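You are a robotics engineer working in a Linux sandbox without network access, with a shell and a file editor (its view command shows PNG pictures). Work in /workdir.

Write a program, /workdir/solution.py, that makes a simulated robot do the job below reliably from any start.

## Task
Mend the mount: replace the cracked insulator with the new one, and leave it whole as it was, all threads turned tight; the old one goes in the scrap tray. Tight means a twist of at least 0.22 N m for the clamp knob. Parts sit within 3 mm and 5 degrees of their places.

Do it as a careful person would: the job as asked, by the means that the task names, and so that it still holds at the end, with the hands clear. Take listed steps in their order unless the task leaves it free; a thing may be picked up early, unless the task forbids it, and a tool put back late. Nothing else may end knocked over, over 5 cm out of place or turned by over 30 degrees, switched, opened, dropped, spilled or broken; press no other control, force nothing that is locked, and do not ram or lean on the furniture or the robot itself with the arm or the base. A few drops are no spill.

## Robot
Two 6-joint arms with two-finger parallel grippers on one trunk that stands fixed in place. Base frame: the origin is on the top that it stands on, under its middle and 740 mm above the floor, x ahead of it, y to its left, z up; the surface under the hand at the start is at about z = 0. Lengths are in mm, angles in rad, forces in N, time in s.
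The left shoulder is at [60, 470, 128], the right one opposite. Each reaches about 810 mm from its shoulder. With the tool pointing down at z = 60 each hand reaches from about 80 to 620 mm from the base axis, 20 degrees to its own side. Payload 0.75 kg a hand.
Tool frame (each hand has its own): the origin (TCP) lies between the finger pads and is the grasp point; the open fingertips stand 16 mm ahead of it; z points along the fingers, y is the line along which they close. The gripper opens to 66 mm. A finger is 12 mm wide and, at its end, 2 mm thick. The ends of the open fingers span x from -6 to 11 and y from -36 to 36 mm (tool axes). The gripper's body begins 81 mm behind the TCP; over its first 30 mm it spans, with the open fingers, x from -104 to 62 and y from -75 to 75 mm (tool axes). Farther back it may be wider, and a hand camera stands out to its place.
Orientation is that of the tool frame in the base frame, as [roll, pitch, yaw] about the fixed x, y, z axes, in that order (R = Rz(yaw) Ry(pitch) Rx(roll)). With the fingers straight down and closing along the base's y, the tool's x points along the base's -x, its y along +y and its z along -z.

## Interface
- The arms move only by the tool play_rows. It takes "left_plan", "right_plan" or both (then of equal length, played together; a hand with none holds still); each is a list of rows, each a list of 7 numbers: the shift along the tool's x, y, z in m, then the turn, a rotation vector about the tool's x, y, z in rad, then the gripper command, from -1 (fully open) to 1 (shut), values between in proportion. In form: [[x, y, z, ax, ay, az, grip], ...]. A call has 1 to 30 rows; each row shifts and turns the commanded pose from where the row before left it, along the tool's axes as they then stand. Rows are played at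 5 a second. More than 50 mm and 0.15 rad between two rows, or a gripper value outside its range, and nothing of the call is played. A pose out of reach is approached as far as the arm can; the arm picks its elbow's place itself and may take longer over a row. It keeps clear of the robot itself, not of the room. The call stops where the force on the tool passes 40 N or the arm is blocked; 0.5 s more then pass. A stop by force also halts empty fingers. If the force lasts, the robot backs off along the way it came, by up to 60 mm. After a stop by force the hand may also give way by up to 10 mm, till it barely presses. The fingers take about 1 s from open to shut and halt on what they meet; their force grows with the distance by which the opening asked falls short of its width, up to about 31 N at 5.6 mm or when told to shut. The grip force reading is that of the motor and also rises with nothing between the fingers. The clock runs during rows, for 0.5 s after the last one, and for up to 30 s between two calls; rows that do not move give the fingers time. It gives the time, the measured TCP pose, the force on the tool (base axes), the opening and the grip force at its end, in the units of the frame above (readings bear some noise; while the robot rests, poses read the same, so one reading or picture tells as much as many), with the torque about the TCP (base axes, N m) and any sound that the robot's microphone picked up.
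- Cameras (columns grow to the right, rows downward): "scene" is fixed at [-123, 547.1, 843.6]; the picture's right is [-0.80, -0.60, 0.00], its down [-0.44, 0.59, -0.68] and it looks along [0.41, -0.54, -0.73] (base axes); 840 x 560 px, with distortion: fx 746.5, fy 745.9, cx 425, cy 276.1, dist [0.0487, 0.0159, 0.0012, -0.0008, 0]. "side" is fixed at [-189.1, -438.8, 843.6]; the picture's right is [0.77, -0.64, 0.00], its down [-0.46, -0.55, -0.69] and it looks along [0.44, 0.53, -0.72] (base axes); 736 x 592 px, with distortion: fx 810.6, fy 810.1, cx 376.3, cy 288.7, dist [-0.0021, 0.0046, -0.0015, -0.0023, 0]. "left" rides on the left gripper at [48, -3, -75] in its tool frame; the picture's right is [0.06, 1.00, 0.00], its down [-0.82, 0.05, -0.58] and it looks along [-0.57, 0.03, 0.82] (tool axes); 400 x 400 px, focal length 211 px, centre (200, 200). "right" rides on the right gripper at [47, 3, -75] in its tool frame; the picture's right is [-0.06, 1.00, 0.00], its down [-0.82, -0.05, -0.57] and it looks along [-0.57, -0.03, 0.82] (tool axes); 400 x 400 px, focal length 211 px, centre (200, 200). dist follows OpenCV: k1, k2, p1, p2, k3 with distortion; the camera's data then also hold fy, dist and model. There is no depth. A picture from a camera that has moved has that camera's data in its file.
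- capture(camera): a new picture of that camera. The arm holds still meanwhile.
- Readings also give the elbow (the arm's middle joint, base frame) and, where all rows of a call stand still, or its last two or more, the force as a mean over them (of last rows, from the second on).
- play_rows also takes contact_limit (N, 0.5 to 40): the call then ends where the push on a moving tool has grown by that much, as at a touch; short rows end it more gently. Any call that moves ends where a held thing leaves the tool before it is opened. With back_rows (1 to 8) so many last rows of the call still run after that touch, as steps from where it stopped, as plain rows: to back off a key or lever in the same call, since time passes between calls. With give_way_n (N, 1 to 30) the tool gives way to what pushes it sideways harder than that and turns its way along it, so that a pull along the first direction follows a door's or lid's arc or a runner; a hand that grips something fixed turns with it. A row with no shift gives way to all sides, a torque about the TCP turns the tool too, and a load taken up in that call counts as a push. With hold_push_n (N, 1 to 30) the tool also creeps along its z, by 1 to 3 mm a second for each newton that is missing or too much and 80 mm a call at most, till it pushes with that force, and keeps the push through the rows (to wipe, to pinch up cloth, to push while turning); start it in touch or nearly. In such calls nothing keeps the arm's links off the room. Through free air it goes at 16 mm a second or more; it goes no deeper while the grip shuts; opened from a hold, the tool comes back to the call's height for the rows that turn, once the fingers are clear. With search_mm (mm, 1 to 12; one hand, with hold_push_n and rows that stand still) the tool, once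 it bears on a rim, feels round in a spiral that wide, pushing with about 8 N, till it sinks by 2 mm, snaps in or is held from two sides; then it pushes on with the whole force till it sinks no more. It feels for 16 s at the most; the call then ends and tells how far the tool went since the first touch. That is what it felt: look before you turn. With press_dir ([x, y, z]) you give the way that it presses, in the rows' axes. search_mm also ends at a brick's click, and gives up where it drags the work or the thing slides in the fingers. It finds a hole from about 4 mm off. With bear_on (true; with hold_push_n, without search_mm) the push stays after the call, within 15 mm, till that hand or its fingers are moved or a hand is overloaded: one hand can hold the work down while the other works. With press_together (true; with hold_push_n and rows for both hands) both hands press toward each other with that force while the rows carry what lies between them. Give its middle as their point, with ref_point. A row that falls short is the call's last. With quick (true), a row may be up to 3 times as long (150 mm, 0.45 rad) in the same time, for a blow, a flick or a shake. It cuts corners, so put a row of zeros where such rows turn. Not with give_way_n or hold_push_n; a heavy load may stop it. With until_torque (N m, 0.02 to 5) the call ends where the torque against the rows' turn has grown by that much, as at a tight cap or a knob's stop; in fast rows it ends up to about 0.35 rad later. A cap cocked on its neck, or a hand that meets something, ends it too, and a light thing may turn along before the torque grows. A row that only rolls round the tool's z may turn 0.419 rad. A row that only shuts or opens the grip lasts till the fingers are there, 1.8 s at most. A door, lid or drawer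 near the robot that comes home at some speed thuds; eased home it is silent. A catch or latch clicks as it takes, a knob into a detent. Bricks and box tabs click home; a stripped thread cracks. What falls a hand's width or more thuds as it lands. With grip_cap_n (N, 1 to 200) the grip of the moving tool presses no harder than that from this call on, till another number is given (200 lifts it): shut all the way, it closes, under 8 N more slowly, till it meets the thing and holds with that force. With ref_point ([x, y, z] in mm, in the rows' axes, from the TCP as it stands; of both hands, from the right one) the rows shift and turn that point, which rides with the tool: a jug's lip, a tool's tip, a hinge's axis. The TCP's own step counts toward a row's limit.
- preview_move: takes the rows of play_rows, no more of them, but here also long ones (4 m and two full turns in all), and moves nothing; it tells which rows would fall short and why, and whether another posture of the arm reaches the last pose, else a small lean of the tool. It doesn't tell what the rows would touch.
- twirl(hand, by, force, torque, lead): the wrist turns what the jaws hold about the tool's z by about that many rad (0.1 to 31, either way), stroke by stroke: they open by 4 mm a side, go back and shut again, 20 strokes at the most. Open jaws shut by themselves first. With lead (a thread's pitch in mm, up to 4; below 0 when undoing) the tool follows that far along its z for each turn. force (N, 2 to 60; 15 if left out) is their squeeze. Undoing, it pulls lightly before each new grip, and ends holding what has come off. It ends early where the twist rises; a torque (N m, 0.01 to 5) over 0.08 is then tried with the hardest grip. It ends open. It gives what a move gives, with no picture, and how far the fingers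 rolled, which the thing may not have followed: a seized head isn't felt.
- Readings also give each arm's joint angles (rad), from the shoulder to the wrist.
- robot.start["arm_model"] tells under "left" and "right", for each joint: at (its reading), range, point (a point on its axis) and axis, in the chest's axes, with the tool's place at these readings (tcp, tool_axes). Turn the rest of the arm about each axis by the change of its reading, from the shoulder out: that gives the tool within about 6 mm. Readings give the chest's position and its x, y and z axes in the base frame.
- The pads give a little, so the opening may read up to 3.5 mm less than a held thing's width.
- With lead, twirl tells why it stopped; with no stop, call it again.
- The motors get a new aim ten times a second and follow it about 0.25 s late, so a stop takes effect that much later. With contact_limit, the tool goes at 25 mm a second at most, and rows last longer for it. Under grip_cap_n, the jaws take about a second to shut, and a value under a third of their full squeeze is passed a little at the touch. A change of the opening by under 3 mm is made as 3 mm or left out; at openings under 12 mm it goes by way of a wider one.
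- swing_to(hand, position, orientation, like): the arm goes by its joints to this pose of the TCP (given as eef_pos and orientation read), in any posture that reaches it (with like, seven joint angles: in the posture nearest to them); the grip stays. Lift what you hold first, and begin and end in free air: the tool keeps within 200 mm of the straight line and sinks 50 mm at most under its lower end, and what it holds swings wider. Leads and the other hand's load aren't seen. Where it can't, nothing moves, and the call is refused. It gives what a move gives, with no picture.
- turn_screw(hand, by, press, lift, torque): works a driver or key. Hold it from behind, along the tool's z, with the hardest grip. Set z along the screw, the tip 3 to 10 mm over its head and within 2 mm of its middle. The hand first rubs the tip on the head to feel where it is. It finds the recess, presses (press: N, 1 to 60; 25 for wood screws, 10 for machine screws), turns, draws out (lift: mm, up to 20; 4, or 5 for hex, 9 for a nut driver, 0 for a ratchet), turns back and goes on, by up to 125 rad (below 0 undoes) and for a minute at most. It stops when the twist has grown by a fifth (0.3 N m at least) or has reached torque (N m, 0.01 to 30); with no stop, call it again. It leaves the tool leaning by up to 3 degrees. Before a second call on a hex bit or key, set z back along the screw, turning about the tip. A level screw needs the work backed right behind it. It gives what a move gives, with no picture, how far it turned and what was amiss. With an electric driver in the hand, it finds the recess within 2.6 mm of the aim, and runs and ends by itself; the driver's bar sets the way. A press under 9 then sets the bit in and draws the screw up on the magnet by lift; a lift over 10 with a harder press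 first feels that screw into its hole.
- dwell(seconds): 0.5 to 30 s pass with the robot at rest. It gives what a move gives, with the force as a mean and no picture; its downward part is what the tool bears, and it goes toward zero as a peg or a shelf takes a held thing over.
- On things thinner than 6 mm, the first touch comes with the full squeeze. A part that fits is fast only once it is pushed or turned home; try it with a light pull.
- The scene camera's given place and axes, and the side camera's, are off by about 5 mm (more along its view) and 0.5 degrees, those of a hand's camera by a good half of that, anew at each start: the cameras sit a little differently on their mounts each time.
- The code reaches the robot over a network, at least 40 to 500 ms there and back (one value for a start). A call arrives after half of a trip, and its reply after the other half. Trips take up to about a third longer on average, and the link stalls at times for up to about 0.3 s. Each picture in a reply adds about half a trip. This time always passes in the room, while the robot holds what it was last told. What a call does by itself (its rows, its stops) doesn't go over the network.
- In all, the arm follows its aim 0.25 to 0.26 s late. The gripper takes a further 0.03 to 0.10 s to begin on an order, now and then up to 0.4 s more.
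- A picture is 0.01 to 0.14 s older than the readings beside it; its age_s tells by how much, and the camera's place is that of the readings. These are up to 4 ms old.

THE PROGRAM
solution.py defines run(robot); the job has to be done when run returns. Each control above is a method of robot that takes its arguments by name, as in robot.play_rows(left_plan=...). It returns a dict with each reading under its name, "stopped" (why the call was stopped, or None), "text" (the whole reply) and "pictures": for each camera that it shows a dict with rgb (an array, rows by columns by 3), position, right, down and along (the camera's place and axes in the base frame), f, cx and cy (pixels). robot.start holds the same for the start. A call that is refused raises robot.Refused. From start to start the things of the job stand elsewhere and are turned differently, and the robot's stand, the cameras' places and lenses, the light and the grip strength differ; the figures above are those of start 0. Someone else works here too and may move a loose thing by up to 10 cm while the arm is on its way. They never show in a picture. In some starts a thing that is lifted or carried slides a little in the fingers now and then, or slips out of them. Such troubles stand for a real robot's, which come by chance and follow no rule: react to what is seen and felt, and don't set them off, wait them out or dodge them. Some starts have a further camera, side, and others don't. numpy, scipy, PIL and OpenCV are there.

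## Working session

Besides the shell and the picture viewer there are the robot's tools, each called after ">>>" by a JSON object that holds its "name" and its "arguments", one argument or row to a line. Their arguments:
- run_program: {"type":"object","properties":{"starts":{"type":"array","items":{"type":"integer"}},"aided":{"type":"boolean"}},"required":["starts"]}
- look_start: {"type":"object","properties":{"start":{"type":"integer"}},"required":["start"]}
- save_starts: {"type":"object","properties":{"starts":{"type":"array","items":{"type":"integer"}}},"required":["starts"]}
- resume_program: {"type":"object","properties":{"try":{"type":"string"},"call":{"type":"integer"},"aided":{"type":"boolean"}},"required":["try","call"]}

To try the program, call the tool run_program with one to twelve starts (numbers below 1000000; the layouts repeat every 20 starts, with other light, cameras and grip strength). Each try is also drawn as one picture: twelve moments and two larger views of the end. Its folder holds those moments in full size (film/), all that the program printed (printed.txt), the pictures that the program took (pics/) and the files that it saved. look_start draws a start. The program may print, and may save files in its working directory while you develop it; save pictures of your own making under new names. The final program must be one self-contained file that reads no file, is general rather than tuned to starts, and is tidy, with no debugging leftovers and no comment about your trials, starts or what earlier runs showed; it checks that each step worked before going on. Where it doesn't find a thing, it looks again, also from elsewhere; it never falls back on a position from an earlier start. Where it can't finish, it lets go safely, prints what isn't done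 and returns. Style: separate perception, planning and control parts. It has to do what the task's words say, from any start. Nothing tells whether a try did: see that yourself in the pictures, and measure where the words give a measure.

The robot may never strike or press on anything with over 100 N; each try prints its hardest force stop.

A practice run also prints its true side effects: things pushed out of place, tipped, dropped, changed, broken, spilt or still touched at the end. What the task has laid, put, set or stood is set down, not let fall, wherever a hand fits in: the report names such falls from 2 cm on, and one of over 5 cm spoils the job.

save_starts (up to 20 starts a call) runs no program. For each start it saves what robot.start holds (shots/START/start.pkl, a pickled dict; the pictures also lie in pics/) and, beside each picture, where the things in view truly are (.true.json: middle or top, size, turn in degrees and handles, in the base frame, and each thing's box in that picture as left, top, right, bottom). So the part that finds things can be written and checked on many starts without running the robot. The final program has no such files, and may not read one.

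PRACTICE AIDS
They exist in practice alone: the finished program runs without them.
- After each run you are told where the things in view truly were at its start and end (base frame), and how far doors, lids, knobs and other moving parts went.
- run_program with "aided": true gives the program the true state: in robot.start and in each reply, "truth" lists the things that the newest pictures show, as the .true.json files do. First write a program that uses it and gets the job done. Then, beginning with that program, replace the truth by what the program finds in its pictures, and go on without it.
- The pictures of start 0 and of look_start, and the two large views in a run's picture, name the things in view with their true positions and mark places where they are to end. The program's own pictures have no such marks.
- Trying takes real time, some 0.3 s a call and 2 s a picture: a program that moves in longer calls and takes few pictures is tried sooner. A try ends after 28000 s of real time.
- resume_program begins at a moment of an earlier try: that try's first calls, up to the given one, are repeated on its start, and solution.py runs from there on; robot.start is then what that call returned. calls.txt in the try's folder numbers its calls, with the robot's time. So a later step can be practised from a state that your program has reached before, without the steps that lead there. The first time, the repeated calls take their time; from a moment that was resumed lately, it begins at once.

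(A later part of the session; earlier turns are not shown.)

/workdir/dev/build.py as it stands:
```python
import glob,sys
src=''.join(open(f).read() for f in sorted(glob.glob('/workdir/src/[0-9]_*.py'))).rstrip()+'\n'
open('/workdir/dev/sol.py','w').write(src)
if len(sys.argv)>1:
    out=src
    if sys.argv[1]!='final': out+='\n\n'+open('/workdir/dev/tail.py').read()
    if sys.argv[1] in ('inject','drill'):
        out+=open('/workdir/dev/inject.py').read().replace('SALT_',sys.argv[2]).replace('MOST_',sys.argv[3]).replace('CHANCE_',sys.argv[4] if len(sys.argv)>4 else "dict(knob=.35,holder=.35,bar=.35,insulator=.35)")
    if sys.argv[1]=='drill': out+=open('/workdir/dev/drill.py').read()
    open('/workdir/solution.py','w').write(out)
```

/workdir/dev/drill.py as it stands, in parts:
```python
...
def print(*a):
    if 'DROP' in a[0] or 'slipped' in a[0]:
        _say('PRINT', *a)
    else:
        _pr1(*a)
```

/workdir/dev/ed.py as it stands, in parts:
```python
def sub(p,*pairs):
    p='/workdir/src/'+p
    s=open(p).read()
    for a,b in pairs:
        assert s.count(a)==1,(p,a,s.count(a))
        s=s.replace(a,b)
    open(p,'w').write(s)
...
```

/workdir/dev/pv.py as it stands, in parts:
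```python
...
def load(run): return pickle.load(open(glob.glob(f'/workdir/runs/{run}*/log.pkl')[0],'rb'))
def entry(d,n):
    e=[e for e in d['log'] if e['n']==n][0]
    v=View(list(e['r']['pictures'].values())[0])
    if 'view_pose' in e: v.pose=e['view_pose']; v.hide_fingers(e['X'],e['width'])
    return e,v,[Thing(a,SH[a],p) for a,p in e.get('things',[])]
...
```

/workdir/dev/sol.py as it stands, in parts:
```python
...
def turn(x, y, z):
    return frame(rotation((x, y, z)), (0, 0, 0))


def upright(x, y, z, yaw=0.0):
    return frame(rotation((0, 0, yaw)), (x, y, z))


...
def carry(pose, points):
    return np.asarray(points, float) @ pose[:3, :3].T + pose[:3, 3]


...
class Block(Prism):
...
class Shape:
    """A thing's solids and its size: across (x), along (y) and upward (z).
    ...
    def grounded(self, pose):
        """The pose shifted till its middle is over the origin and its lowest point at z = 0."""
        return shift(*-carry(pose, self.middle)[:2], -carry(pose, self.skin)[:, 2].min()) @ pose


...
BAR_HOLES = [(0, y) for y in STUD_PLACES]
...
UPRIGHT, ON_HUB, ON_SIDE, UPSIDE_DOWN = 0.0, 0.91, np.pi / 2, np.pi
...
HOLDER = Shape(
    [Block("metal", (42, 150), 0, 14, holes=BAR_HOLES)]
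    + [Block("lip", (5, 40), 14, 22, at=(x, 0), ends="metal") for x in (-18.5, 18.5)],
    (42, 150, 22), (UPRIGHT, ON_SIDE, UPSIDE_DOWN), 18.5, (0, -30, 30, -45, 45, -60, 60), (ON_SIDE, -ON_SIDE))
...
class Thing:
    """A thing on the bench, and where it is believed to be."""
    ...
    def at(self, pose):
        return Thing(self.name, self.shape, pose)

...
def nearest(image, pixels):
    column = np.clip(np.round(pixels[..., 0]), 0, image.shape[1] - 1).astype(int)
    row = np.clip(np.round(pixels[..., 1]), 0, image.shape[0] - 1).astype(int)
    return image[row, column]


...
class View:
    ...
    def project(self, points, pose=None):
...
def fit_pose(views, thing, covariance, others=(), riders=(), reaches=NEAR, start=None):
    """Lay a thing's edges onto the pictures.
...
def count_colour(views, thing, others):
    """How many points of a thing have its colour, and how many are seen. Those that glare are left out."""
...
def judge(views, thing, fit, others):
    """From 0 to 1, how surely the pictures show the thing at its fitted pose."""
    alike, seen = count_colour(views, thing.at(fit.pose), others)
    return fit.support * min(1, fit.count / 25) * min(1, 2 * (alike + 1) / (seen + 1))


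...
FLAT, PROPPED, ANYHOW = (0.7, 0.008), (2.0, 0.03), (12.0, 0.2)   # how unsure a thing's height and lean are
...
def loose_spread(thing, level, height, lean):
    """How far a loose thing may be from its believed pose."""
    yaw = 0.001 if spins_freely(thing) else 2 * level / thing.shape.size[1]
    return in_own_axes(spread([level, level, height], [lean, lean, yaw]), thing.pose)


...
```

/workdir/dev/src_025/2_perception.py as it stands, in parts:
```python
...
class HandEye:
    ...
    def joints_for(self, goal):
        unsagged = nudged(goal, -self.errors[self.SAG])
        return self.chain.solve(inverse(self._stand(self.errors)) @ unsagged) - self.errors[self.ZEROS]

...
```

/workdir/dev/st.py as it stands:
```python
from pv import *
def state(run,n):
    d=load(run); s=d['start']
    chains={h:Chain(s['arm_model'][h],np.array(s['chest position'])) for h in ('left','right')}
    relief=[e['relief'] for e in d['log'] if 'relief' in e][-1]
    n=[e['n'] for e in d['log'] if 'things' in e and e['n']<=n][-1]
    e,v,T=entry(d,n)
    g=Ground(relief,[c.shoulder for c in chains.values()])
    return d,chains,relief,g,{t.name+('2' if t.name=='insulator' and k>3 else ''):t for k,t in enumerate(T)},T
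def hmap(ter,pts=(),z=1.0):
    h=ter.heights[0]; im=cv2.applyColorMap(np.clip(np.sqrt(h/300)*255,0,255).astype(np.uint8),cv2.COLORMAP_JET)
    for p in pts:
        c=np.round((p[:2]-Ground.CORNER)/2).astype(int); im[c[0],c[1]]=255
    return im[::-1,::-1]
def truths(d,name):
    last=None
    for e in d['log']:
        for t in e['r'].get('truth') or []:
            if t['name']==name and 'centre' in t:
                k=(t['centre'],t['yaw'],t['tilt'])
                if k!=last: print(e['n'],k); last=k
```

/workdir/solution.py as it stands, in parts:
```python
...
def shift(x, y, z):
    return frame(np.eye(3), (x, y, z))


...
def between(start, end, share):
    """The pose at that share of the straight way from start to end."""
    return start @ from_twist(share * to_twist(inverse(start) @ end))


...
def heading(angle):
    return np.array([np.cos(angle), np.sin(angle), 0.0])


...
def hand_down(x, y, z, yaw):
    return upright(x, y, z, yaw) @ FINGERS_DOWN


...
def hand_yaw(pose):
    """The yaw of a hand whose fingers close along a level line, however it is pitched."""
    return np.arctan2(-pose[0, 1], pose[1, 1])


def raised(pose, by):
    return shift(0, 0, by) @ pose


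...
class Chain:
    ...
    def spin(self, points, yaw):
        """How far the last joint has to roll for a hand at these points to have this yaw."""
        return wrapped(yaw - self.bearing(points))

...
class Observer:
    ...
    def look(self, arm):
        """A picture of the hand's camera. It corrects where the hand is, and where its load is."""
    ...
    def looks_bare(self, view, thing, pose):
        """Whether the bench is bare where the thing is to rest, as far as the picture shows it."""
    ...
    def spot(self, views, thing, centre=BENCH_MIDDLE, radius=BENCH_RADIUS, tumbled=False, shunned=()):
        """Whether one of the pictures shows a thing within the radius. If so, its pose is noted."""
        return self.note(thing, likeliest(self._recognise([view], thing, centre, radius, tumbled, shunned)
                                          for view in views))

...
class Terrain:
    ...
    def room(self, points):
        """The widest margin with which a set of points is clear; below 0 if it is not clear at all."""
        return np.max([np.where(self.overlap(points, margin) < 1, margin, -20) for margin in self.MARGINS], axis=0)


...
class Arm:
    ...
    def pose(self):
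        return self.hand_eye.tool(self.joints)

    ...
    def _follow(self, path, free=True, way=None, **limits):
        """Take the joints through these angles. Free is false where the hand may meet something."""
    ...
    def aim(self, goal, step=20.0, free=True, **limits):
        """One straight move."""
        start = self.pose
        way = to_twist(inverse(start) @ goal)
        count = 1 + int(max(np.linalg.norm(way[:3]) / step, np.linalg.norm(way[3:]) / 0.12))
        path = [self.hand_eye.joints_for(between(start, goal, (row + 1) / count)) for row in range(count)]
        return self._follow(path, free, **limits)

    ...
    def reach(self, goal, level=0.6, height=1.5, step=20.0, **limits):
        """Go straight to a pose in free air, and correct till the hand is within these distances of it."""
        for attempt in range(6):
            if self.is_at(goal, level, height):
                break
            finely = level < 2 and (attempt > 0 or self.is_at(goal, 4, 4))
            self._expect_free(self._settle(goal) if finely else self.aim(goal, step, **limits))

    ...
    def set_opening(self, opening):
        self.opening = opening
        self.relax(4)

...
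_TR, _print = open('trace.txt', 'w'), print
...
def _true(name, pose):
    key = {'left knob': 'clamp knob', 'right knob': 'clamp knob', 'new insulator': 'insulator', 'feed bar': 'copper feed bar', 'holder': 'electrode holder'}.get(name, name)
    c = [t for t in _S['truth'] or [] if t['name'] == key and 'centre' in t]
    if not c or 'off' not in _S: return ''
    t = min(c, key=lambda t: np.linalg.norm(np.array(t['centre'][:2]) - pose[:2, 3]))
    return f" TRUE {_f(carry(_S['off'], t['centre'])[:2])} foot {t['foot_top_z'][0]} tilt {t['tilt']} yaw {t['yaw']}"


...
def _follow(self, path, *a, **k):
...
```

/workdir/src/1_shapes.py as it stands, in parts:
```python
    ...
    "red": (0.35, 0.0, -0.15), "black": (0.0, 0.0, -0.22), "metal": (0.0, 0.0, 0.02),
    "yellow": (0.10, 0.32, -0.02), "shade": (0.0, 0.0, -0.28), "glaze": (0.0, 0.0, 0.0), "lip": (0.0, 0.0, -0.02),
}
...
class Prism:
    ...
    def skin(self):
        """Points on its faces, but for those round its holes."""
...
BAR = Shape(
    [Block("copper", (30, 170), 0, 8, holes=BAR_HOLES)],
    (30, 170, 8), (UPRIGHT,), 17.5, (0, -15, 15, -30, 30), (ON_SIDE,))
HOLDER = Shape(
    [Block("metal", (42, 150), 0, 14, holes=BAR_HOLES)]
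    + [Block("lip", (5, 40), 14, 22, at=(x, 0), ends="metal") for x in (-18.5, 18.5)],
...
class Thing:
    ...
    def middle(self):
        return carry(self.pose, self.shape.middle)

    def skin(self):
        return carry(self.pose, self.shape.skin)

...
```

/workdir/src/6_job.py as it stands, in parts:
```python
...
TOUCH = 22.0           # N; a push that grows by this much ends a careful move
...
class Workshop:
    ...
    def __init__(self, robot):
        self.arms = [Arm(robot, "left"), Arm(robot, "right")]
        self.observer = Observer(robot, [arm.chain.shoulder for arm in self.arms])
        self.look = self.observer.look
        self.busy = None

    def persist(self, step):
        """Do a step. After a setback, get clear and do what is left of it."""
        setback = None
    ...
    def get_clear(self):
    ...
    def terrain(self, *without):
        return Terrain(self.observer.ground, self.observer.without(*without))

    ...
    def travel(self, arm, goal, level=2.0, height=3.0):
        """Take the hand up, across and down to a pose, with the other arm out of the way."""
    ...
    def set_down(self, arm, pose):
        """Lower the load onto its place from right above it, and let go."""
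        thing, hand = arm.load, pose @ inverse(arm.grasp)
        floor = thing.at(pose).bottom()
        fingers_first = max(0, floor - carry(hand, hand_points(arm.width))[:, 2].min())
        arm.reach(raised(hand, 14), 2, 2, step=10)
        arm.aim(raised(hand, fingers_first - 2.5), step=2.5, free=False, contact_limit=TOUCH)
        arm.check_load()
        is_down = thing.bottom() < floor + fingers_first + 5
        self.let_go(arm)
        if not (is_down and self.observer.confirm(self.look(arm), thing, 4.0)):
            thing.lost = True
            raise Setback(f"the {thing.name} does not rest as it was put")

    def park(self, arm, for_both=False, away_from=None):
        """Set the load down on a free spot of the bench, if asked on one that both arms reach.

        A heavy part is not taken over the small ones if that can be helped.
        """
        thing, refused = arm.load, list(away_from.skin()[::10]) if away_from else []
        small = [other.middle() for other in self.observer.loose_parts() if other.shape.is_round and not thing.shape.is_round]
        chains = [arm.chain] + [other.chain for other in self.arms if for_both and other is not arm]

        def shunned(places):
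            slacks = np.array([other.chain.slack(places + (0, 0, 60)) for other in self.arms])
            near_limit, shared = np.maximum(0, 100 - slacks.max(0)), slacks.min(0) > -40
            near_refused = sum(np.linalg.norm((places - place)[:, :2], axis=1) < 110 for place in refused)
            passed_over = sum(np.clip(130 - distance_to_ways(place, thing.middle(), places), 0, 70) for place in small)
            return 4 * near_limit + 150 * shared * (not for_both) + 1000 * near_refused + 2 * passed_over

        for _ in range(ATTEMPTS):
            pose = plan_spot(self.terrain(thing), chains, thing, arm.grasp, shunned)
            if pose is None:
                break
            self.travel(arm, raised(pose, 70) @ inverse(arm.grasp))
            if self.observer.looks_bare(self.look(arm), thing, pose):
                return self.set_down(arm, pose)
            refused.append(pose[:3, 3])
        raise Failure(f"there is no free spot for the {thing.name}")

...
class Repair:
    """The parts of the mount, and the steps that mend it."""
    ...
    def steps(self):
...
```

View /workdir/v/m.png

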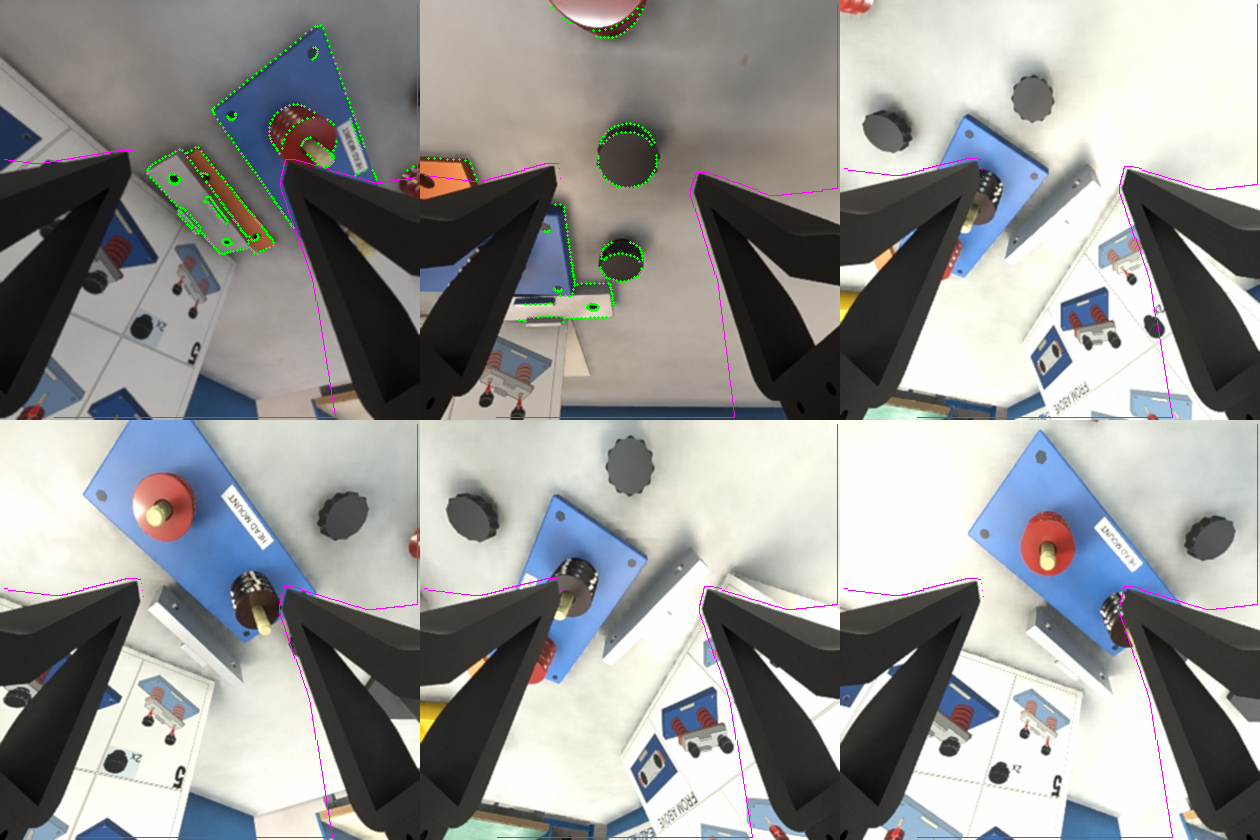

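```bash
cd /workdir; sed -n 1,232p src/2_perception.py
```

```text
# =============================================================================
# Perception
# =============================================================================

EDGE_NOISE = 0.8      # px; allows for errors that the points of one edge have in common
GLARE = 0.012         # the brightness, in the terms of TINTS, from which a colour is washed out
EDGE_SPACING = 3.5    # px between the points that are measured
WIDE, NEAR, CLOSE = (12, 9, 6, 4, 2.5, 2), (7, 4.5, 3, 2), (4, 2.5, 2)   # px searched, pass by pass

Edges = namedtuple("Edges", "points pixels normals expected")
Fit = namedtuple("Fit", "pose twist information support count")
Sighting = namedtuple("Sighting", "pose score")


def nearest(image, pixels):
    column = np.clip(np.round(pixels[..., 0]), 0, image.shape[1] - 1).astype(int)
    row = np.clip(np.round(pixels[..., 1]), 0, image.shape[0] - 1).astype(int)
    return image[row, column]


def sample(image, pixels):
    pixels = pixels.astype(np.float32)
    return cv2.remap(image, pixels[..., 0], pixels[..., 1], cv2.INTER_LINEAR, borderMode=cv2.BORDER_REPLICATE)


class View:
    """A picture with its camera. Its pose starts as the one that was reported."""

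    def __init__(self, picture):
        self.colour = cv2.GaussianBlur(picture["rgb"].astype(np.float32), (0, 0), 0.6)
        self.focal = np.array([picture["f"], picture.get("fy", picture["f"])])
        self.centre = np.array([picture["cx"], picture["cy"]]) - 0.5
        self.distortion = picture.get("dist")
        self.pose = frame(squared_up([picture["right"], picture["down"], picture["along"]]), picture["position"])
        self.open = np.zeros(self.colour.shape[:2], np.uint8)
        self.open[3:-3, 3:-3] = 1
        self.tint = self._tints()
        self.shows_mount = self.shows_load = False

    def _tints(self):
        """The picture in the terms of TINTS, with the camera's colour cast taken out."""
        pixels = self.colour[::4, ::4].reshape(-1, 3)
        grey = pixels[(pixels.min(1) > 0.65 * pixels.max(1)) & (pixels.sum(1) > np.median(pixels.sum(1)))]
        white = np.median(grey, axis=0) if len(grey) > 50 else np.full(3, 150.0)
        red, green, blue = np.moveaxis(self.colour * (160 / white), -1, 0)
        total = red + green + blue + 30
        return np.dstack([(red - green) / total, (green - blue) / total, 0.2 * np.log(total / 510)]).astype(np.float32)

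    @property
    def eye(self):
        return self.pose[:3, 3]

    def project(self, points, pose=None):
        local = carry(inverse(self.pose if pose is None else pose), points)
        depth = np.maximum(local[..., 2], 1e-3)
        x, y = np.clip(local[..., 0] / depth, -4, 4), np.clip(local[..., 1] / depth, -4, 4)
        if self.distortion is not None:
            k1, k2, p1, p2, k3 = self.distortion
            r2 = np.minimum(x * x + y * y, 1.5)
            gain = 1 + k1 * r2 + k2 * r2 ** 2 + k3 * r2 ** 3
            x, y = (x * gain + 2 * p1 * x * y + p2 * (r2 + 2 * x * x),
                    y * gain + 2 * p2 * x * y + p1 * (r2 + 2 * y * y))
        return np.stack([x, y], -1) * self.focal + self.centre

    def shows(self, pixels):
        """Whether these pixels lie in the picture and clear of the fingers."""
        return nearest(self.open, pixels) > 0

    def hide_fingers(self, camera_on_hand, width):
        rows, columns = self.open.shape
        fingers = np.zeros_like(self.open)
        for side, border in ((-1, -50), (1, columns + 50)):
            back, *tip, root = self.project(finger_outline(side, width), camera_on_hand)
            bottom = tip[-1] + (root - tip[-1]) * (rows - tip[-1][1]) / (root[1] - tip[-1][1]) - (side * 25, 0)
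            corners = [(border, back[1] - 12), back, *tip, root, bottom, (border, rows)]
            cv2.fillPoly(fingers, [np.round(corners).astype(np.int32)], 1)
        self.open[cv2.dilate(fingers, np.ones((7, 7), np.uint8)) > 0] = 0

    def sharpen(self, pixels, normals):
        """Move edge points to where the colour is half way between its two sides."""
        steps = np.arange(-2.5, 2.51, 0.25)
        colours = sample(self.colour, pixels[:, None] + steps[:, None] * normals[:, None])
        after = colours[:, -2:].mean(1, keepdims=True)
        contrast = colours[:, :2].mean(1, keepdims=True) - after
        share = ((colours - after) * contrast).sum(-1) / ((contrast ** 2).sum(-1) + 1)
        share = np.clip(share, -0.1, 1.1)
        return pixels + ((share[:, 1:] + share[:, :-1]).sum(1) / 8 - 2.5)[:, None] * normals


def predict_edges(view, thing, others):
    """Points on the thing's edges that the view should show, with normals and the changes of tint across them."""
    local_eye = carry(inverse(thing.pose), view.eye)
    step = EDGE_SPACING * np.linalg.norm(thing.middle() - view.eye) / view.focal[0]
    lines = [edge for solid in thing.shape.solids if solid.crisp for edge in solid.edges(local_eye, step)]
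    points, tangents = (np.vstack(part) for part in zip(*lines))
    rays = carry(thing.pose, points) - view.eye
    distance = np.linalg.norm(rays, axis=1)
    across = unit(np.cross(rays, tangents @ thing.pose[:3, :3].T)) * (distance / view.focal[0])[:, None]
    probes = np.vstack([rays + offset * across for offset in (-2.5, -0.02, 0.02, 2.5)])
    depth, stuff, owner = (part.reshape(4, -1) for part in first_hit([thing, *others], view.eye, probes))
    in_front = (depth - 1) * distance
    pixels = view.project(view.eye + rays)
    normals = unit(view.project(view.eye + rays + across) - pixels)
    along = unit(view.project(view.eye + rays + 0.1 * tangents @ thing.pose[:3, :3].T) - pixels)
    normals = unit(normals - along * (normals * along).sum(1, keepdims=True))
    shown = ((stuff[1] != stuff[2]) & (stuff[0] == stuff[1]) & (stuff[2] == stuff[3])
             & (in_front[1:3] > -3).all(0) & ((owner == 0) | (in_front > -8)).all(0) & view.shows(pixels))
    changes = np.array([table[stuff[2]] - table[stuff[1]] for table in (TINT_TABLE, GLARE_TABLE)])
    changes *= (stuff[1:3] != GLAZE).all(0)[:, None]
    return points[shown], pixels[shown], normals[shown], changes[:, shown]


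def edge_strength(difference, changes):
    """How much a difference of tints looks like one of the expected changes. If none is expected, any will do."""
    plain, glaring = ((difference * unit(change)).sum(-1) for change in changes)
    faint = np.linalg.norm(changes[0], axis=-1) < 0.05
    return np.where(faint, np.linalg.norm(difference * (0.5, 0.5, 2), axis=-1), np.maximum(plain, glaring))


def measure_edges(view, thing, others, reach):
    """Look for each predicted edge point within reach pixels across its edge."""
    points, pixels, normals, changes = predict_edges(view, thing, others)
    if not len(points):
        return Edges(points, pixels, normals, 0)
    steps = np.arange(-reach - 1, reach + 1.01, 0.5)
    probes = pixels[:, None] + steps[:, None] * normals[:, None]
    tints = sample(view.tint, probes)
    strength = edge_strength(tints[:, 4:] - tints[:, :-4], changes[:, :, None]) * view.shows(probes[:, 2:-2])
    best = (strength * (1 - 0.4 * (steps[2:-2] / reach) ** 2)).argmax(1)
    every = np.arange(len(points))
    found = strength[every, best] > np.maximum(0.018, 0.12 * np.linalg.norm(changes, axis=2).min(0))
    pixels = view.sharpen(probes[every, best + 2], normals)
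    return Edges(points[found], pixels[found], normals[found], len(points))


def fit_pose(views, thing, covariance, others=(), riders=(), reaches=NEAR, start=None):
    """Lay a thing's edges onto the pictures.

    The covariance tells how far the thing may be from its believed pose, in its own axes.
    Others and riders only hide edges or lie behind them; riders move with the thing.
    """
    prior = np.linalg.inv(covariance)
    twist = np.zeros(6) if start is None else to_twist(inverse(thing.pose) @ start)
    nudges = np.diag([1e-2] * 3 + [1e-4] * 3)
    slop = max(thing.shape.roughness * view.focal[0] / np.linalg.norm(thing.middle() - view.eye) for view in views)
    for reach in np.add(reaches, slop):
        pose = thing.pose @ from_twist(twist)
        around = [*others, *(rider.at(pose @ inverse(thing.pose) @ rider.pose) for rider in riders)]
        found = [measure_edges(view, thing.at(pose), around, reach) for view in views]
        if sum(len(edges.points) for edges in found) < 6:
            return Fit(thing.pose, np.zeros(6), np.zeros((6, 6)), 0.0, 0)

        def misses(trial):
            moved = thing.pose @ from_twist(trial)
            return np.hstack([((view.project(carry(moved, edges.points)) - edges.pixels) * edges.normals).sum(1)
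                              for view, edges in zip(views, found)])

        for _ in range(4):
            miss = misses(twist)
            slopes = np.array([(misses(twist + nudge) - miss) / nudge.sum() for nudge in nudges]).T
            weights = 1 / (1 + (miss / (0.3 * reach)) ** 2) / max(EDGE_NOISE, 0.3 * reach) ** 2
            information = slopes.T @ (slopes * weights[:, None])
            twist = twist - np.linalg.solve(information + prior, slopes.T @ (weights * miss) + prior @ twist)
    count = int((abs(misses(twist)) < 1.5 + slop).sum())
    return Fit(thing.pose @ from_twist(twist), twist, information, count / sum(edges.expected for edges in found), count)


def find_camera_on_hand(view, reported, width):
    """Where the camera truly sits in the tool frame, from the outline of the open fingers.

    Gives the pose and its covariance, or None if the fingers do not stand out from what lies behind them.
    """
    points, tangents, insides = [], [], []
    for side in (-1, 1):
        back, outer, near, far, root = finger_outline(side, width)
        for start, end, first, last in ((outer, back, 0.1, 0.8), (near, far, 0.2, 0.8), (far, root, 0.08, 0.9)):
            points.append(start + np.linspace(first, last, 10)[:, None] * (end - start))
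            tangents.append(np.tile(unit(end - start), (10, 1)))
            insides.append(np.tile((3, side * (width / 2 + 2), 0), (10, 1)))
    points, tangents, insides = np.vstack(points), np.vstack(tangents), np.vstack(insides)
    pixels = view.project(points, reported)
    normals = unit(view.project(points + tangents, reported) - pixels)[:, ::-1] * (1, -1)
    normals *= np.sign(((pixels - view.project(insides, reported)) * normals).sum(1))[:, None]
    brightness = view.tint[..., 2].copy()
    shifts = np.mgrid[-22:23, -22:23].reshape(2, -1).T
    for finger in (slice(0, 30), slice(30, 60)):
        tried = pixels[finger] + shifts[:, None]
        rise = sample(brightness, tried + 2 * normals[finger]) - sample(brightness, tried - 2 * normals[finger])
        pixels[finger] += shifts[np.minimum(rise, 0.15).sum(1).argmax()]
    steps = np.arange(-6, 6.01, 0.5)
    profile = sample(brightness, pixels[:, None] + steps[:, None] * normals[:, None])
    pixels = view.sharpen(pixels + steps[2:-2][(profile[:, 4:] - profile[:, :-4]).argmax(1), None] * normals, normals)
    leeway = np.array([2.0, 2.0, 4.0, 0.005, 0.005, 0.005])

    def misses(scaled):
        found = view.project(points, reported @ from_twist(scaled * leeway))
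        return np.r_[((found - pixels) * normals).sum(1) / EDGE_NOISE, scaled]

    result = least_squares(misses, np.zeros(6), loss="soft_l1")
    if (abs(result.fun[:60]) < 1).reshape(6, 10).mean(1).min() < 0.6:
        return None
    covariance = np.linalg.inv(result.jac.T @ result.jac) * np.outer(leeway, leeway)
    return reported @ from_twist(result.x * leeway), covariance


def resembles(tints, stuff):
    """Whether each tint could be that of the stuff, in any light."""
    expected = TINT_TABLE[stuff]
    full, chroma = np.linalg.norm(expected[..., :2], axis=-1), np.linalg.norm(tints[..., :2], axis=-1)
    along = (tints[..., :2] * unit(expected[..., :2])).sum(-1)
    washed_out = (along > 0.035) & (tints[..., 2] > GLARE)
    coloured = ((along > 0.3 * full) & (along > 0.85 * chroma)) | ((stuff == COPPER) & washed_out)
    dark = expected[..., 2] < -0.1
    grey = (chroma < np.where(dark, 0.15, 0.1)) & ((tints[..., 2] < -0.1) == dark)
    return np.where(full > 0.15, coloured, grey)


def count_colour(views, thing, others):
    """How many points of a thing have its colour, and how many are seen. Those that glare are left out."""
    grid = np.mgrid[-0.4:0.41:0.1, -0.4:0.41:0.1, 0.2:0.81:0.3].reshape(3, -1).T
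    points, counts = carry(thing.pose, grid * thing.shape.size), np.zeros(2)
    for view in views:
        _, stuff, owner = first_hit([thing, *others], view.eye, points - view.eye)
        pixels = view.project(points)
        tints = nearest(view.tint, pixels)
        alike = resembles(tints, np.where(stuff == GLAZE, thing.shape.solids[0].stuff, stuff))
        glaring = (stuff == GLAZE) | ((stuff == COPPER) & (tints[:, 2] > GLARE))
        seen = (owner == 0) & (alike | ~glaring) & view.shows(pixels)
        counts += (alike & seen).sum(), seen.sum()
    return counts
```

```bash
cd /workdir/dev; cat > t16.py <<'E'
from st import *
import sol
H2=Shape([Block("lip", (42, 150), 0, 14, holes=BAR_HOLES,ends="metal")]+[Block("lip", (5, 40), 14, 22, at=(x, 0), ends="metal") for x in (-18.5, 18.5)],(42,150,22),HOLDER.rests,18.5,HOLDER.holds,HOLDER.edge_rests)
ims=[]
for run,ns,c,yaw in (('028_start56',(190,192,194,196,198),(273.6,160.3),-95),('025_start54',(222,224,226,228,230,268,270),(302.3,201.9),-72)):
  d=load(run)
  for n in ns:
    try: e,v,T=entry(d,n)
    except Exception: continue
    others=[x for x in T if x.name!='holder']
    for S in (HOLDER,H2):
        res=[]
        for sg in (1,-1):
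            t=Thing('h',S,upright(*c,0,np.radians(yaw+90))@S.grounded(turn(0,sg*ON_SIDE,0)))
            f=fit_pose([v],t,loose_spread(t,6,*FLAT),others)
            cc=count_colour([v],t.at(f.pose),others)
            res.append(f'sup {f.support:.2f}/{f.count} col {cc[0]:.0f}/{cc[1]:.0f} J {judge([v],t,f,others):.2f}')
        print(run,n,res)
    px=v.project(carry(t.pose,np.mgrid[-10:11:10,-50:51:25,0:1].reshape(3,-1).T+(0,0,7)))
    print('   bright',np.percentile(nearest(v.tint,px)[:,2],[10,50,90]).round(2))
E
python t16.py
```

```text
028_start56 190 ['sup 0.61/50 col 217/224 J 0.61', 'sup 0.74/63 col 231/237 J 0.74']
028_start56 190 ['sup 0.78/71 col 218/224 J 0.78', 'sup 0.51/44 col 225/227 J 0.51']
   bright [-0.08 -0.06  0.  ]
028_start56 192 ['sup 0.33/43 col 97/237 J 0.27', 'sup 0.35/52 col 142/237 J 0.35']
028_start56 192 ['sup 0.51/78 col 140/237 J 0.51', 'sup 0.32/50 col 144/237 J 0.32']
   bright [-0.11  0.    0.  ]
028_start56 194 ['sup 0.49/65 col 151/237 J 0.49', 'sup 0.38/53 col 119/231 J 0.38']
028_start56 194 ['sup 0.73/110 col 131/237 J 0.73', 'sup 0.48/73 col 109/231 J 0.45']
   bright [-0.15 -0.01  0.01]
028_start56 196 ['sup 0.43/63 col 163/237 J 0.43', 'sup 0.37/60 col 149/231 J 0.37']
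028_start56 196 ['sup 0.60/92 col 160/237 J 0.60', 'sup 0.34/54 col 154/231 J 0.34']
   bright [0.   0.01 0.01]
028_start56 198 ['sup 0.54/63 col 139/237 J 0.54', 'sup 0.38/49 col 122/231 J 0.38']
028_start56 198 ['sup 0.75/100 col 140/237 J 0.75', 'sup 0.49/64 col 127/231 J 0.49']
   bright [-0.09 -0.    0.  ]
025_start54 222 ['sup 0.58/62 col 180/237 J 0.58', 'sup 0.78/93 col 153/237 J 0.78']
025_start54 222 ['sup 0.65/81 col 170/237 J 0.65', 'sup 0.86/109 col 155/237 J 0.86']
   bright [-0.1  -0.09  0.05]
025_start54 224 ['sup 0.40/34 col 192/231 J 0.40', 'sup 0.68/63 col 172/231 J 0.68']
025_start54 224 ['sup 0.54/54 col 177/237 J 0.54', 'sup 0.81/78 col 171/231 J 0.81']
   bright [-0.11  0.03  0.06]
025_start54 226 ['sup 0.50/51 col 34/206 J 0.17', 'sup 0.62/69 col 71/215 J 0.41']
025_start54 226 ['sup 0.47/55 col 90/219 J 0.39', 'sup 0.70/78 col 70/215 J 0.46']
   bright [-0.15 -0.11 -0.04]
025_start54 228 ['sup 0.55/68 col 211/237 J 0.55', 'sup 0.76/85 col 223/237 J 0.76']
025_start54 228 ['sup 0.64/77 col 216/237 J 0.64', 'sup 0.91/106 col 222/237 J 0.91']
   bright [-0.1  -0.08 -0.01]
025_start54 230 ['sup 0.41/54 col 160/231 J 0.41', 'sup 0.73/106 col 147/231 J 0.73']
025_start54 230 ['sup 0.50/70 col 131/231 J 0.50', 'sup 0.85/122 col 146/231 J 0.85']
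   bright [-0.11  0.04  0.05]
025_start54 268 ['sup 0.40/43 col 189/231 J 0.40', 'sup 0.68/71 col 169/224 J 0.68']
025_start54 268 ['sup 0.54/66 col 163/231 J 0.54', 'sup 0.81/95 col 170/224 J 0.81']
   bright [-0.1   0.05  0.06]
025_start54 270 ['sup 0.47/65 col 83/237 J 0.33', 'sup 0.72/109 col 84/237 J 0.52']
025_start54 270 ['sup 0.49/71 col 92/237 J 0.38', 'sup 0.83/123 col 86/237 J 0.61']
   bright [-0.15 -0.11 -0.01]
```

```bash
cd /workdir/dev; cat > t17.py <<'E'
from st import *
H2=Shape([Block("lip", (42, 150), 0, 14, holes=BAR_HOLES,ends="metal")]+[Block("lip", (5, 40), 14, 22, at=(x, 0), ends="metal") for x in (-18.5, 18.5)],(42,150,22),HOLDER.rests,18.5,HOLDER.holds,HOLDER.edge_rests)
R={'held':[],'bench':[],'mount':[]}
for k in range(40,50):
  d=load(f'024_start{k}')
  for e in d['log']:
    if 'view_pose' not in e or not e['things']: continue
    h=[p for a,p in e['things'] if a=='holder'][0]
    dist=np.linalg.norm(h[:3,3]-e['view_pose'][:3,3])
    kind='held' if e['load']=='holder' else 'bench' if h[2,3]<10 else 'mount'
    if dist>260 or (kind=='mount' and e['n']%4): continue
    _,v,T=entry(d,e['n']); others=[x for x in T if x.name!='holder']
    row=[]
    for S in (HOLDER,H2):
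        t=Thing('h',S,h)
        f=fit_pose([v],t,loose_spread(t,3,*PROPPED),others)
        row+=[f.support,f.count,*f.twist]
    if row[1]>60 and max(row[0],row[8])>0.5: R[kind].append(row)
for k,r in R.items():
    r=np.array(r); print(k,len(r),'support',np.percentile(r[:,0],[2,10,50]).round(2),np.percentile(r[:,8],[2,10,50]).round(2),'count',np.median(r[:,1]),np.median(r[:,9]))
    dd=r[:,10:16]-r[:,2:8]; print('   diff mean',dd.mean(0).round(3),'sd',dd.std(0).round(3))
E
timeout 550 python t17.py
```

```text
held 76 support [0.78 0.79 0.84] [0.78 0.79 0.84] count 249.0 249.0
   diff mean [0. 0. 0. 0. 0. 0.] sd [0. 0. 0. 0. 0. 0.]
bench 81 support [0.63 0.79 0.92] [0.75 0.82 0.94] count 121.0 122.0
   diff mean [ 0.391  0.004  0.068 -0.003  0.005 -0.001] sd [1.418 0.97  0.861 0.017 0.015 0.013]
mount 52 support [0.84 0.87 0.95] [0.85 0.89 0.97] count 91.5 100.5
   diff mean [-0.023 -0.008 -0.29  -0.    -0.008  0.002] sd [0.6   0.72  0.56  0.009 0.018 0.007]
```

```bash
cd /workdir/dev; python - <<'E'
from ed import *
sub('1_shapes.py',
('"glaze": (0.0, 0.0, 0.0), "lip": (0.0, 0.0, -0.02),','"glaze": (0.0, 0.0, 0.0), "flank": (0.0, 0.0, -0.02),'),
('[Block("metal", (42, 150), 0, 14, holes=BAR_HOLES)]','[Block("flank", (42, 150), 0, 14, holes=BAR_HOLES, ends="metal")]'),
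('Block("lip", (5, 40)','Block("flank", (5, 40)'))
sub('2_perception.py',
("""    grey = (chroma < np.where(dark, 0.15, 0.1)) & ((tints[..., 2] < -0.1) == dark)
""","""    grey = np.where(dark, (chroma < 0.15) & (tints[..., 2] < -0.1), (chroma < 0.1) & (tints[..., 2] > -0.15))
"""))
sub('6_job.py',
("""        self.busy = None

    def persist""","""        self.busy = None
        self.taken = []   # places on the bench that seemed free and were not

    def persist"""),
("""        arm.reach(raised(hand, 14), 2, 2, step=10)
""","""        arm.reach(raised(hand, 14), 2, 2, step=10, contact_limit=TOUCH)
"""),
("""        thing, refused = arm.load, list(away_from.skin()[::10]) if away_from else []
""","""        thing, kept_from = arm.load, list(away_from.skin()[::10]) if away_from else []
"""),
("""            near_refused = sum(np.linalg.norm((places - place)[:, :2], axis=1) < 110 for place in refused)
""","""            too_near = sum(np.linalg.norm((places - place)[:, :2], axis=1) < 100 for place in self.taken + kept_from)
"""),
("1000 * near_refused","1000 * too_near"),
("""            if self.observer.looks_bare(self.look(arm), thing, pose):
                return self.set_down(arm, pose)
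            refused.append(pose[:3, 3])
""","""            is_bare, known = self.observer.looks_bare(self.look(arm), thing, pose), self.taken
            self.taken = known + list(thing.at(pose).skin()[::30])
            if is_bare:
                self.set_down(arm, pose)
                self.taken = known
                return
"""))
E
cat > x2.py <<'E'


def _exp(robot):
    repair = Repair(robot)
    shop = repair.shop
    for text, step in repair.steps()[:5]:
        shop.persist(step)
    arm = shop.busy
    for thing, along, deep in ((repair.bar, 0, 4), (repair.bar, 55, 4), (repair.bar, 0, 7), (repair.holder, 0, 4), (repair.holder, 55, 4), (repair.holder, 0, 7)):
        if thing.lost: shop.persist(partial(shop.find, thing))
        ter = shop.terrain(thing)
        yaw = hand_yaw(thing.pose)
        way = max((heading(yaw), -heading(yaw)), key=lambda w: ter.room(thing.skin() + 25 * w))
        p = carry(thing.pose, (0, along, 8 if thing.shape is BAR else 14))
        y = min((yaw + np.pi / 2, yaw - np.pi / 2), key=lambda y: abs(arm.chain.spin(p, y)))
        start = hand_down(*p[:2], p[2] + 16, y) @ shift(-2.6, 0, 0)
        shop.travel(arm, raised(start, 45))
        shop.look(arm)
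        a = _true(thing.name, thing.pose)
        arm.set_opening(0)
        arm.reach(raised(start, 5), 1, 1.5, step=5)
        arm.aim(raised(start, -deep), step=3, free=False)
        f0, z0 = arm.force.copy(), arm.pose[2, 3] - start[2, 3]
        goal = shift(*25 * way) @ raised(start, -deep)
        path = [arm.hand_eye.joints_for(between(raised(start, -deep), goal, s)) for s in np.linspace(0, 1, 7)[1:]]
        arm._follow(path, False)
        f1, moved = arm.force.copy(), (arm.pose - start)[:3, 3]
        shop.get_clear()
        shop.look(arm)
        _print(thing.name, along, deep, 'F', f0, round(z0, 1), f1, 'hand', moved.round(1), '|', a, '->', _true(thing.name, thing.pose))
        thing.pose = shift(*moved[:2] * 0.5, 0) @ thing.pose
        if not shop.observer.spot([shop.look(arm)], thing, thing.middle()[:2], 40): thing.lost = True


_run = _exp
E
python build.py tail; cat x2.py >> ../solution.py
```

```text
(no output)
```

>>> {"name": "run_program", "arguments": {
  "starts": [43,56],
  "aided": true
}}

```text
start 43: the program ran to its end; ended at 428 s after 227 calls; force stops 0; side effects: none; picture: runs/029_start43/film.png
truly, at the start (base frame, mm): insulator middle [136.0, 242.0, 23.0], turned -79.0 degrees; insulator middle [230.0, 95.0, 38.0], turned -90.0 degrees; copper feed bar middle [230.0, 150.0, 64.0], turned -90.0 degrees; electrode holder middle [230.0, 150.0, 79.0], turned -90.0 degrees; clamp knob middle [230.0, 205.0, 94.0], turned -90.0 degrees; clamp knob middle [230.0, 95.0, 94.0], turned -90.0 degrees; cracked insulator middle [230.0, 205.0, 38.0], turned -90.0 degrees; scrap tray top [113.0, -168.0, 4.0], turned -124.0 degrees
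truly, at the end (base frame, mm): insulator middle [136.0, 242.0, 23.0], turned -79.0 degrees; insulator middle [230.0, 95.0, 38.0], turned -90.0 degrees; copper feed bar middle [324.0, 142.0, 4.0], turned -86.0 degrees; electrode holder middle [226.0, -24.0, 11.0], turned 5.0 degrees; clamp knob middle [265.0, 312.0, 12.0], turned 135.0 degrees; clamp knob middle [110.0, 144.0, 12.0], turned 113.0 degrees; cracked insulator middle [230.0, 205.0, 38.0], turned -90.0 degrees; scrap tray top [113.0, -168.0, 4.0], turned -124.0 degrees; scrap tray middle [113.0, -168.0, 18.0], turned -124.0 degrees; leaflet middle [482.0, 27.0, 133.0], turned -87.0 degrees
feed bar 0 4 F [ 1.9 -1.3 18.2] 0.9 [-10.9   9.4   7.5] hand [22.  -3.3  1.1] |  TRUE 315.4 147.4 foot 0.0 tilt 0 yaw -90.0 ->  TRUE 333.4 144.3 foot 0.0 tilt 0 yaw -100.0
feed bar 55 4 F [-1.5  0.3 17.7] 1.1 [ 9.3 -6.1  2.1] hand [-21.1   3.8   1.4] |  TRUE 333.4 144.3 foot 0.0 tilt 0 yaw -100.0 ->  TRUE 328.4 144.3 foot 0.0 tilt 0 yaw -96.0
feed bar 0 7 F [ 0.1  1.6 23. ] 1.8 [10.9 -7.9  4.9] hand [-20.3   0.8   2. ] |  TRUE 328.4 144.3 foot 0.0 tilt 0 yaw -96.0 ->  TRUE 313.4 144.4 foot 0.0 tilt 0 yaw -86.0
holder 0 4 F [ 0.7  0.7 14.7] 1.3 [  4.6 -14.3   0.1] hand [-0.9 22.7  2.2] |  TRUE 218.3 -33.0 foot 0.0 tilt 0 yaw 0.0 ->  TRUE 217.3 -21.0 foot 0.0 tilt 0 yaw 0.0
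holder 55 4 F [ 0.9  0.5 14.1] 1.8 [-3.2 17.7  3.9] hand [  2.1 -25.6   1.9] |  TRUE 217.3 -21.0 foot 0.0 tilt 0 yaw 0.0 ->  TRUE 218.3 -35.0 foot 0.0 tilt 0 yaw 12.0
holder 0 7 F [ 2.5 -6.3 17.6] 2.2 [  5.1 -16.3   3.6] hand [-5.5 22.1  2.2] |  TRUE 218.3 -35.0 foot 0.0 tilt 0 yaw 12.0 ->  TRUE 214.3 -20.9 foot 0.0 tilt 0 yaw 5.0
[227] calls 227 cpu 45

start 56: the program ran to its end; ended at 516 s after 257 calls; force stops 1, the hardest at 46 N; side effects: none; picture: runs/029_start56/film.png
truly, at the start (base frame, mm): insulator middle [17.0, 242.0, 23.0], turned -141.0 degrees; insulator middle [180.0, 45.0, 38.0], turned -90.0 degrees; copper feed bar middle [180.0, 100.0, 64.0], turned -90.0 degrees; electrode holder middle [180.0, 100.0, 79.0], turned -90.0 degrees; clamp knob middle [180.0, 155.0, 94.0], turned -90.0 degrees; clamp knob middle [180.0, 45.0, 94.0], turned -90.0 degrees; cracked insulator middle [180.0, 155.0, 38.0], turned -90.0 degrees; scrap tray top [121.0, -241.0, 4.0], turned -63.0 degrees; scrap tray middle [121.0, -241.0, 18.0], turned -63.0 degrees; leaflet middle [462.0, 69.0, 133.0], turned -74.0 degrees
truly, at the end (base frame, mm): insulator middle [17.0, 242.0, 23.0], turned -141.0 degrees; insulator middle [180.0, 45.0, 38.0], turned -90.0 degrees; copper feed bar middle [146.0, -95.0, 4.0], turned -60.0 degrees; electrode holder middle [244.0, 328.0, 11.0], turned -80.0 degrees; clamp knob middle [175.0, 259.0, 12.0], turned 138.0 degrees; clamp knob middle [78.0, 154.0, 12.0], turned -161.0 degrees; cracked insulator middle [180.0, 155.0, 38.0], turned -90.0 degrees; leaflet middle [462.0, 69.0, 133.0], turned -74.0 degrees; scrap tray middle [121.0, -241.0, 18.0], turned -63.0 degrees
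feed bar 0 4 F [-1.5  2.8 11.7] 1.3 [  2.  -17.7  -0.6] hand [20.9 11.4 -0.2] |  TRUE 135.0 -68.1 foot 0.0 tilt 0 yaw -60.0 ->  TRUE 138.0 -66.1 foot 0.0 tilt 0 yaw -60.0
feed bar 55 4 F [-0.8 -5.6  3.1] -6.1 [  0.1 -14.9  -2.3] hand [18.9 12.5 -3.5] |  TRUE 138.0 -66.1 foot 0.0 tilt 0 yaw -60.0 ->  TRUE 152.1 -102.0 foot 0.0 tilt 0 yaw -60.0
feed bar 0 7 F [  0.6 -10.4  17.6] 2.1 [  2.5 -17.9   0.6] hand [21.4 12.8  1.2] |  TRUE 152.1 -102.0 foot 0.0 tilt 0 yaw -60.0 ->  TRUE 155.1 -100.0 foot 0.0 tilt 0 yaw -60.0
holder 0 4 F [-4.9  2.3 30.6] 1.1 [-14.1   4.6  16.2] hand [24.3 -1.6  1.4] |  TRUE 255.2 326.2 foot 0.0 tilt 0 yaw -90.0 ->  TRUE 278.2 323.2 foot 0.0 tilt 0 yaw -98.0
holder 55 4 F [-3.1  1.6 30.2] 0.5 [ 9.8 -3.5 11.6] hand [-19.9   1.7   0.9] |  TRUE 278.2 323.2 foot 0.0 tilt 0 yaw -98.0 ->  TRUE 267.2 325.2 foot 0.0 tilt 0 yaw -90.0
holder 0 7 F [-3.9  2.9  5. ] 0.9 [10.  -6.7 12.6] hand [-19.9  -2.7   1.2] |  TRUE 267.2 325.2 foot 0.0 tilt 0 yaw -90.0 ->  TRUE 252.2 323.2 foot 0.0 tilt 0 yaw -80.0
[257] calls 257 cpu 53
```

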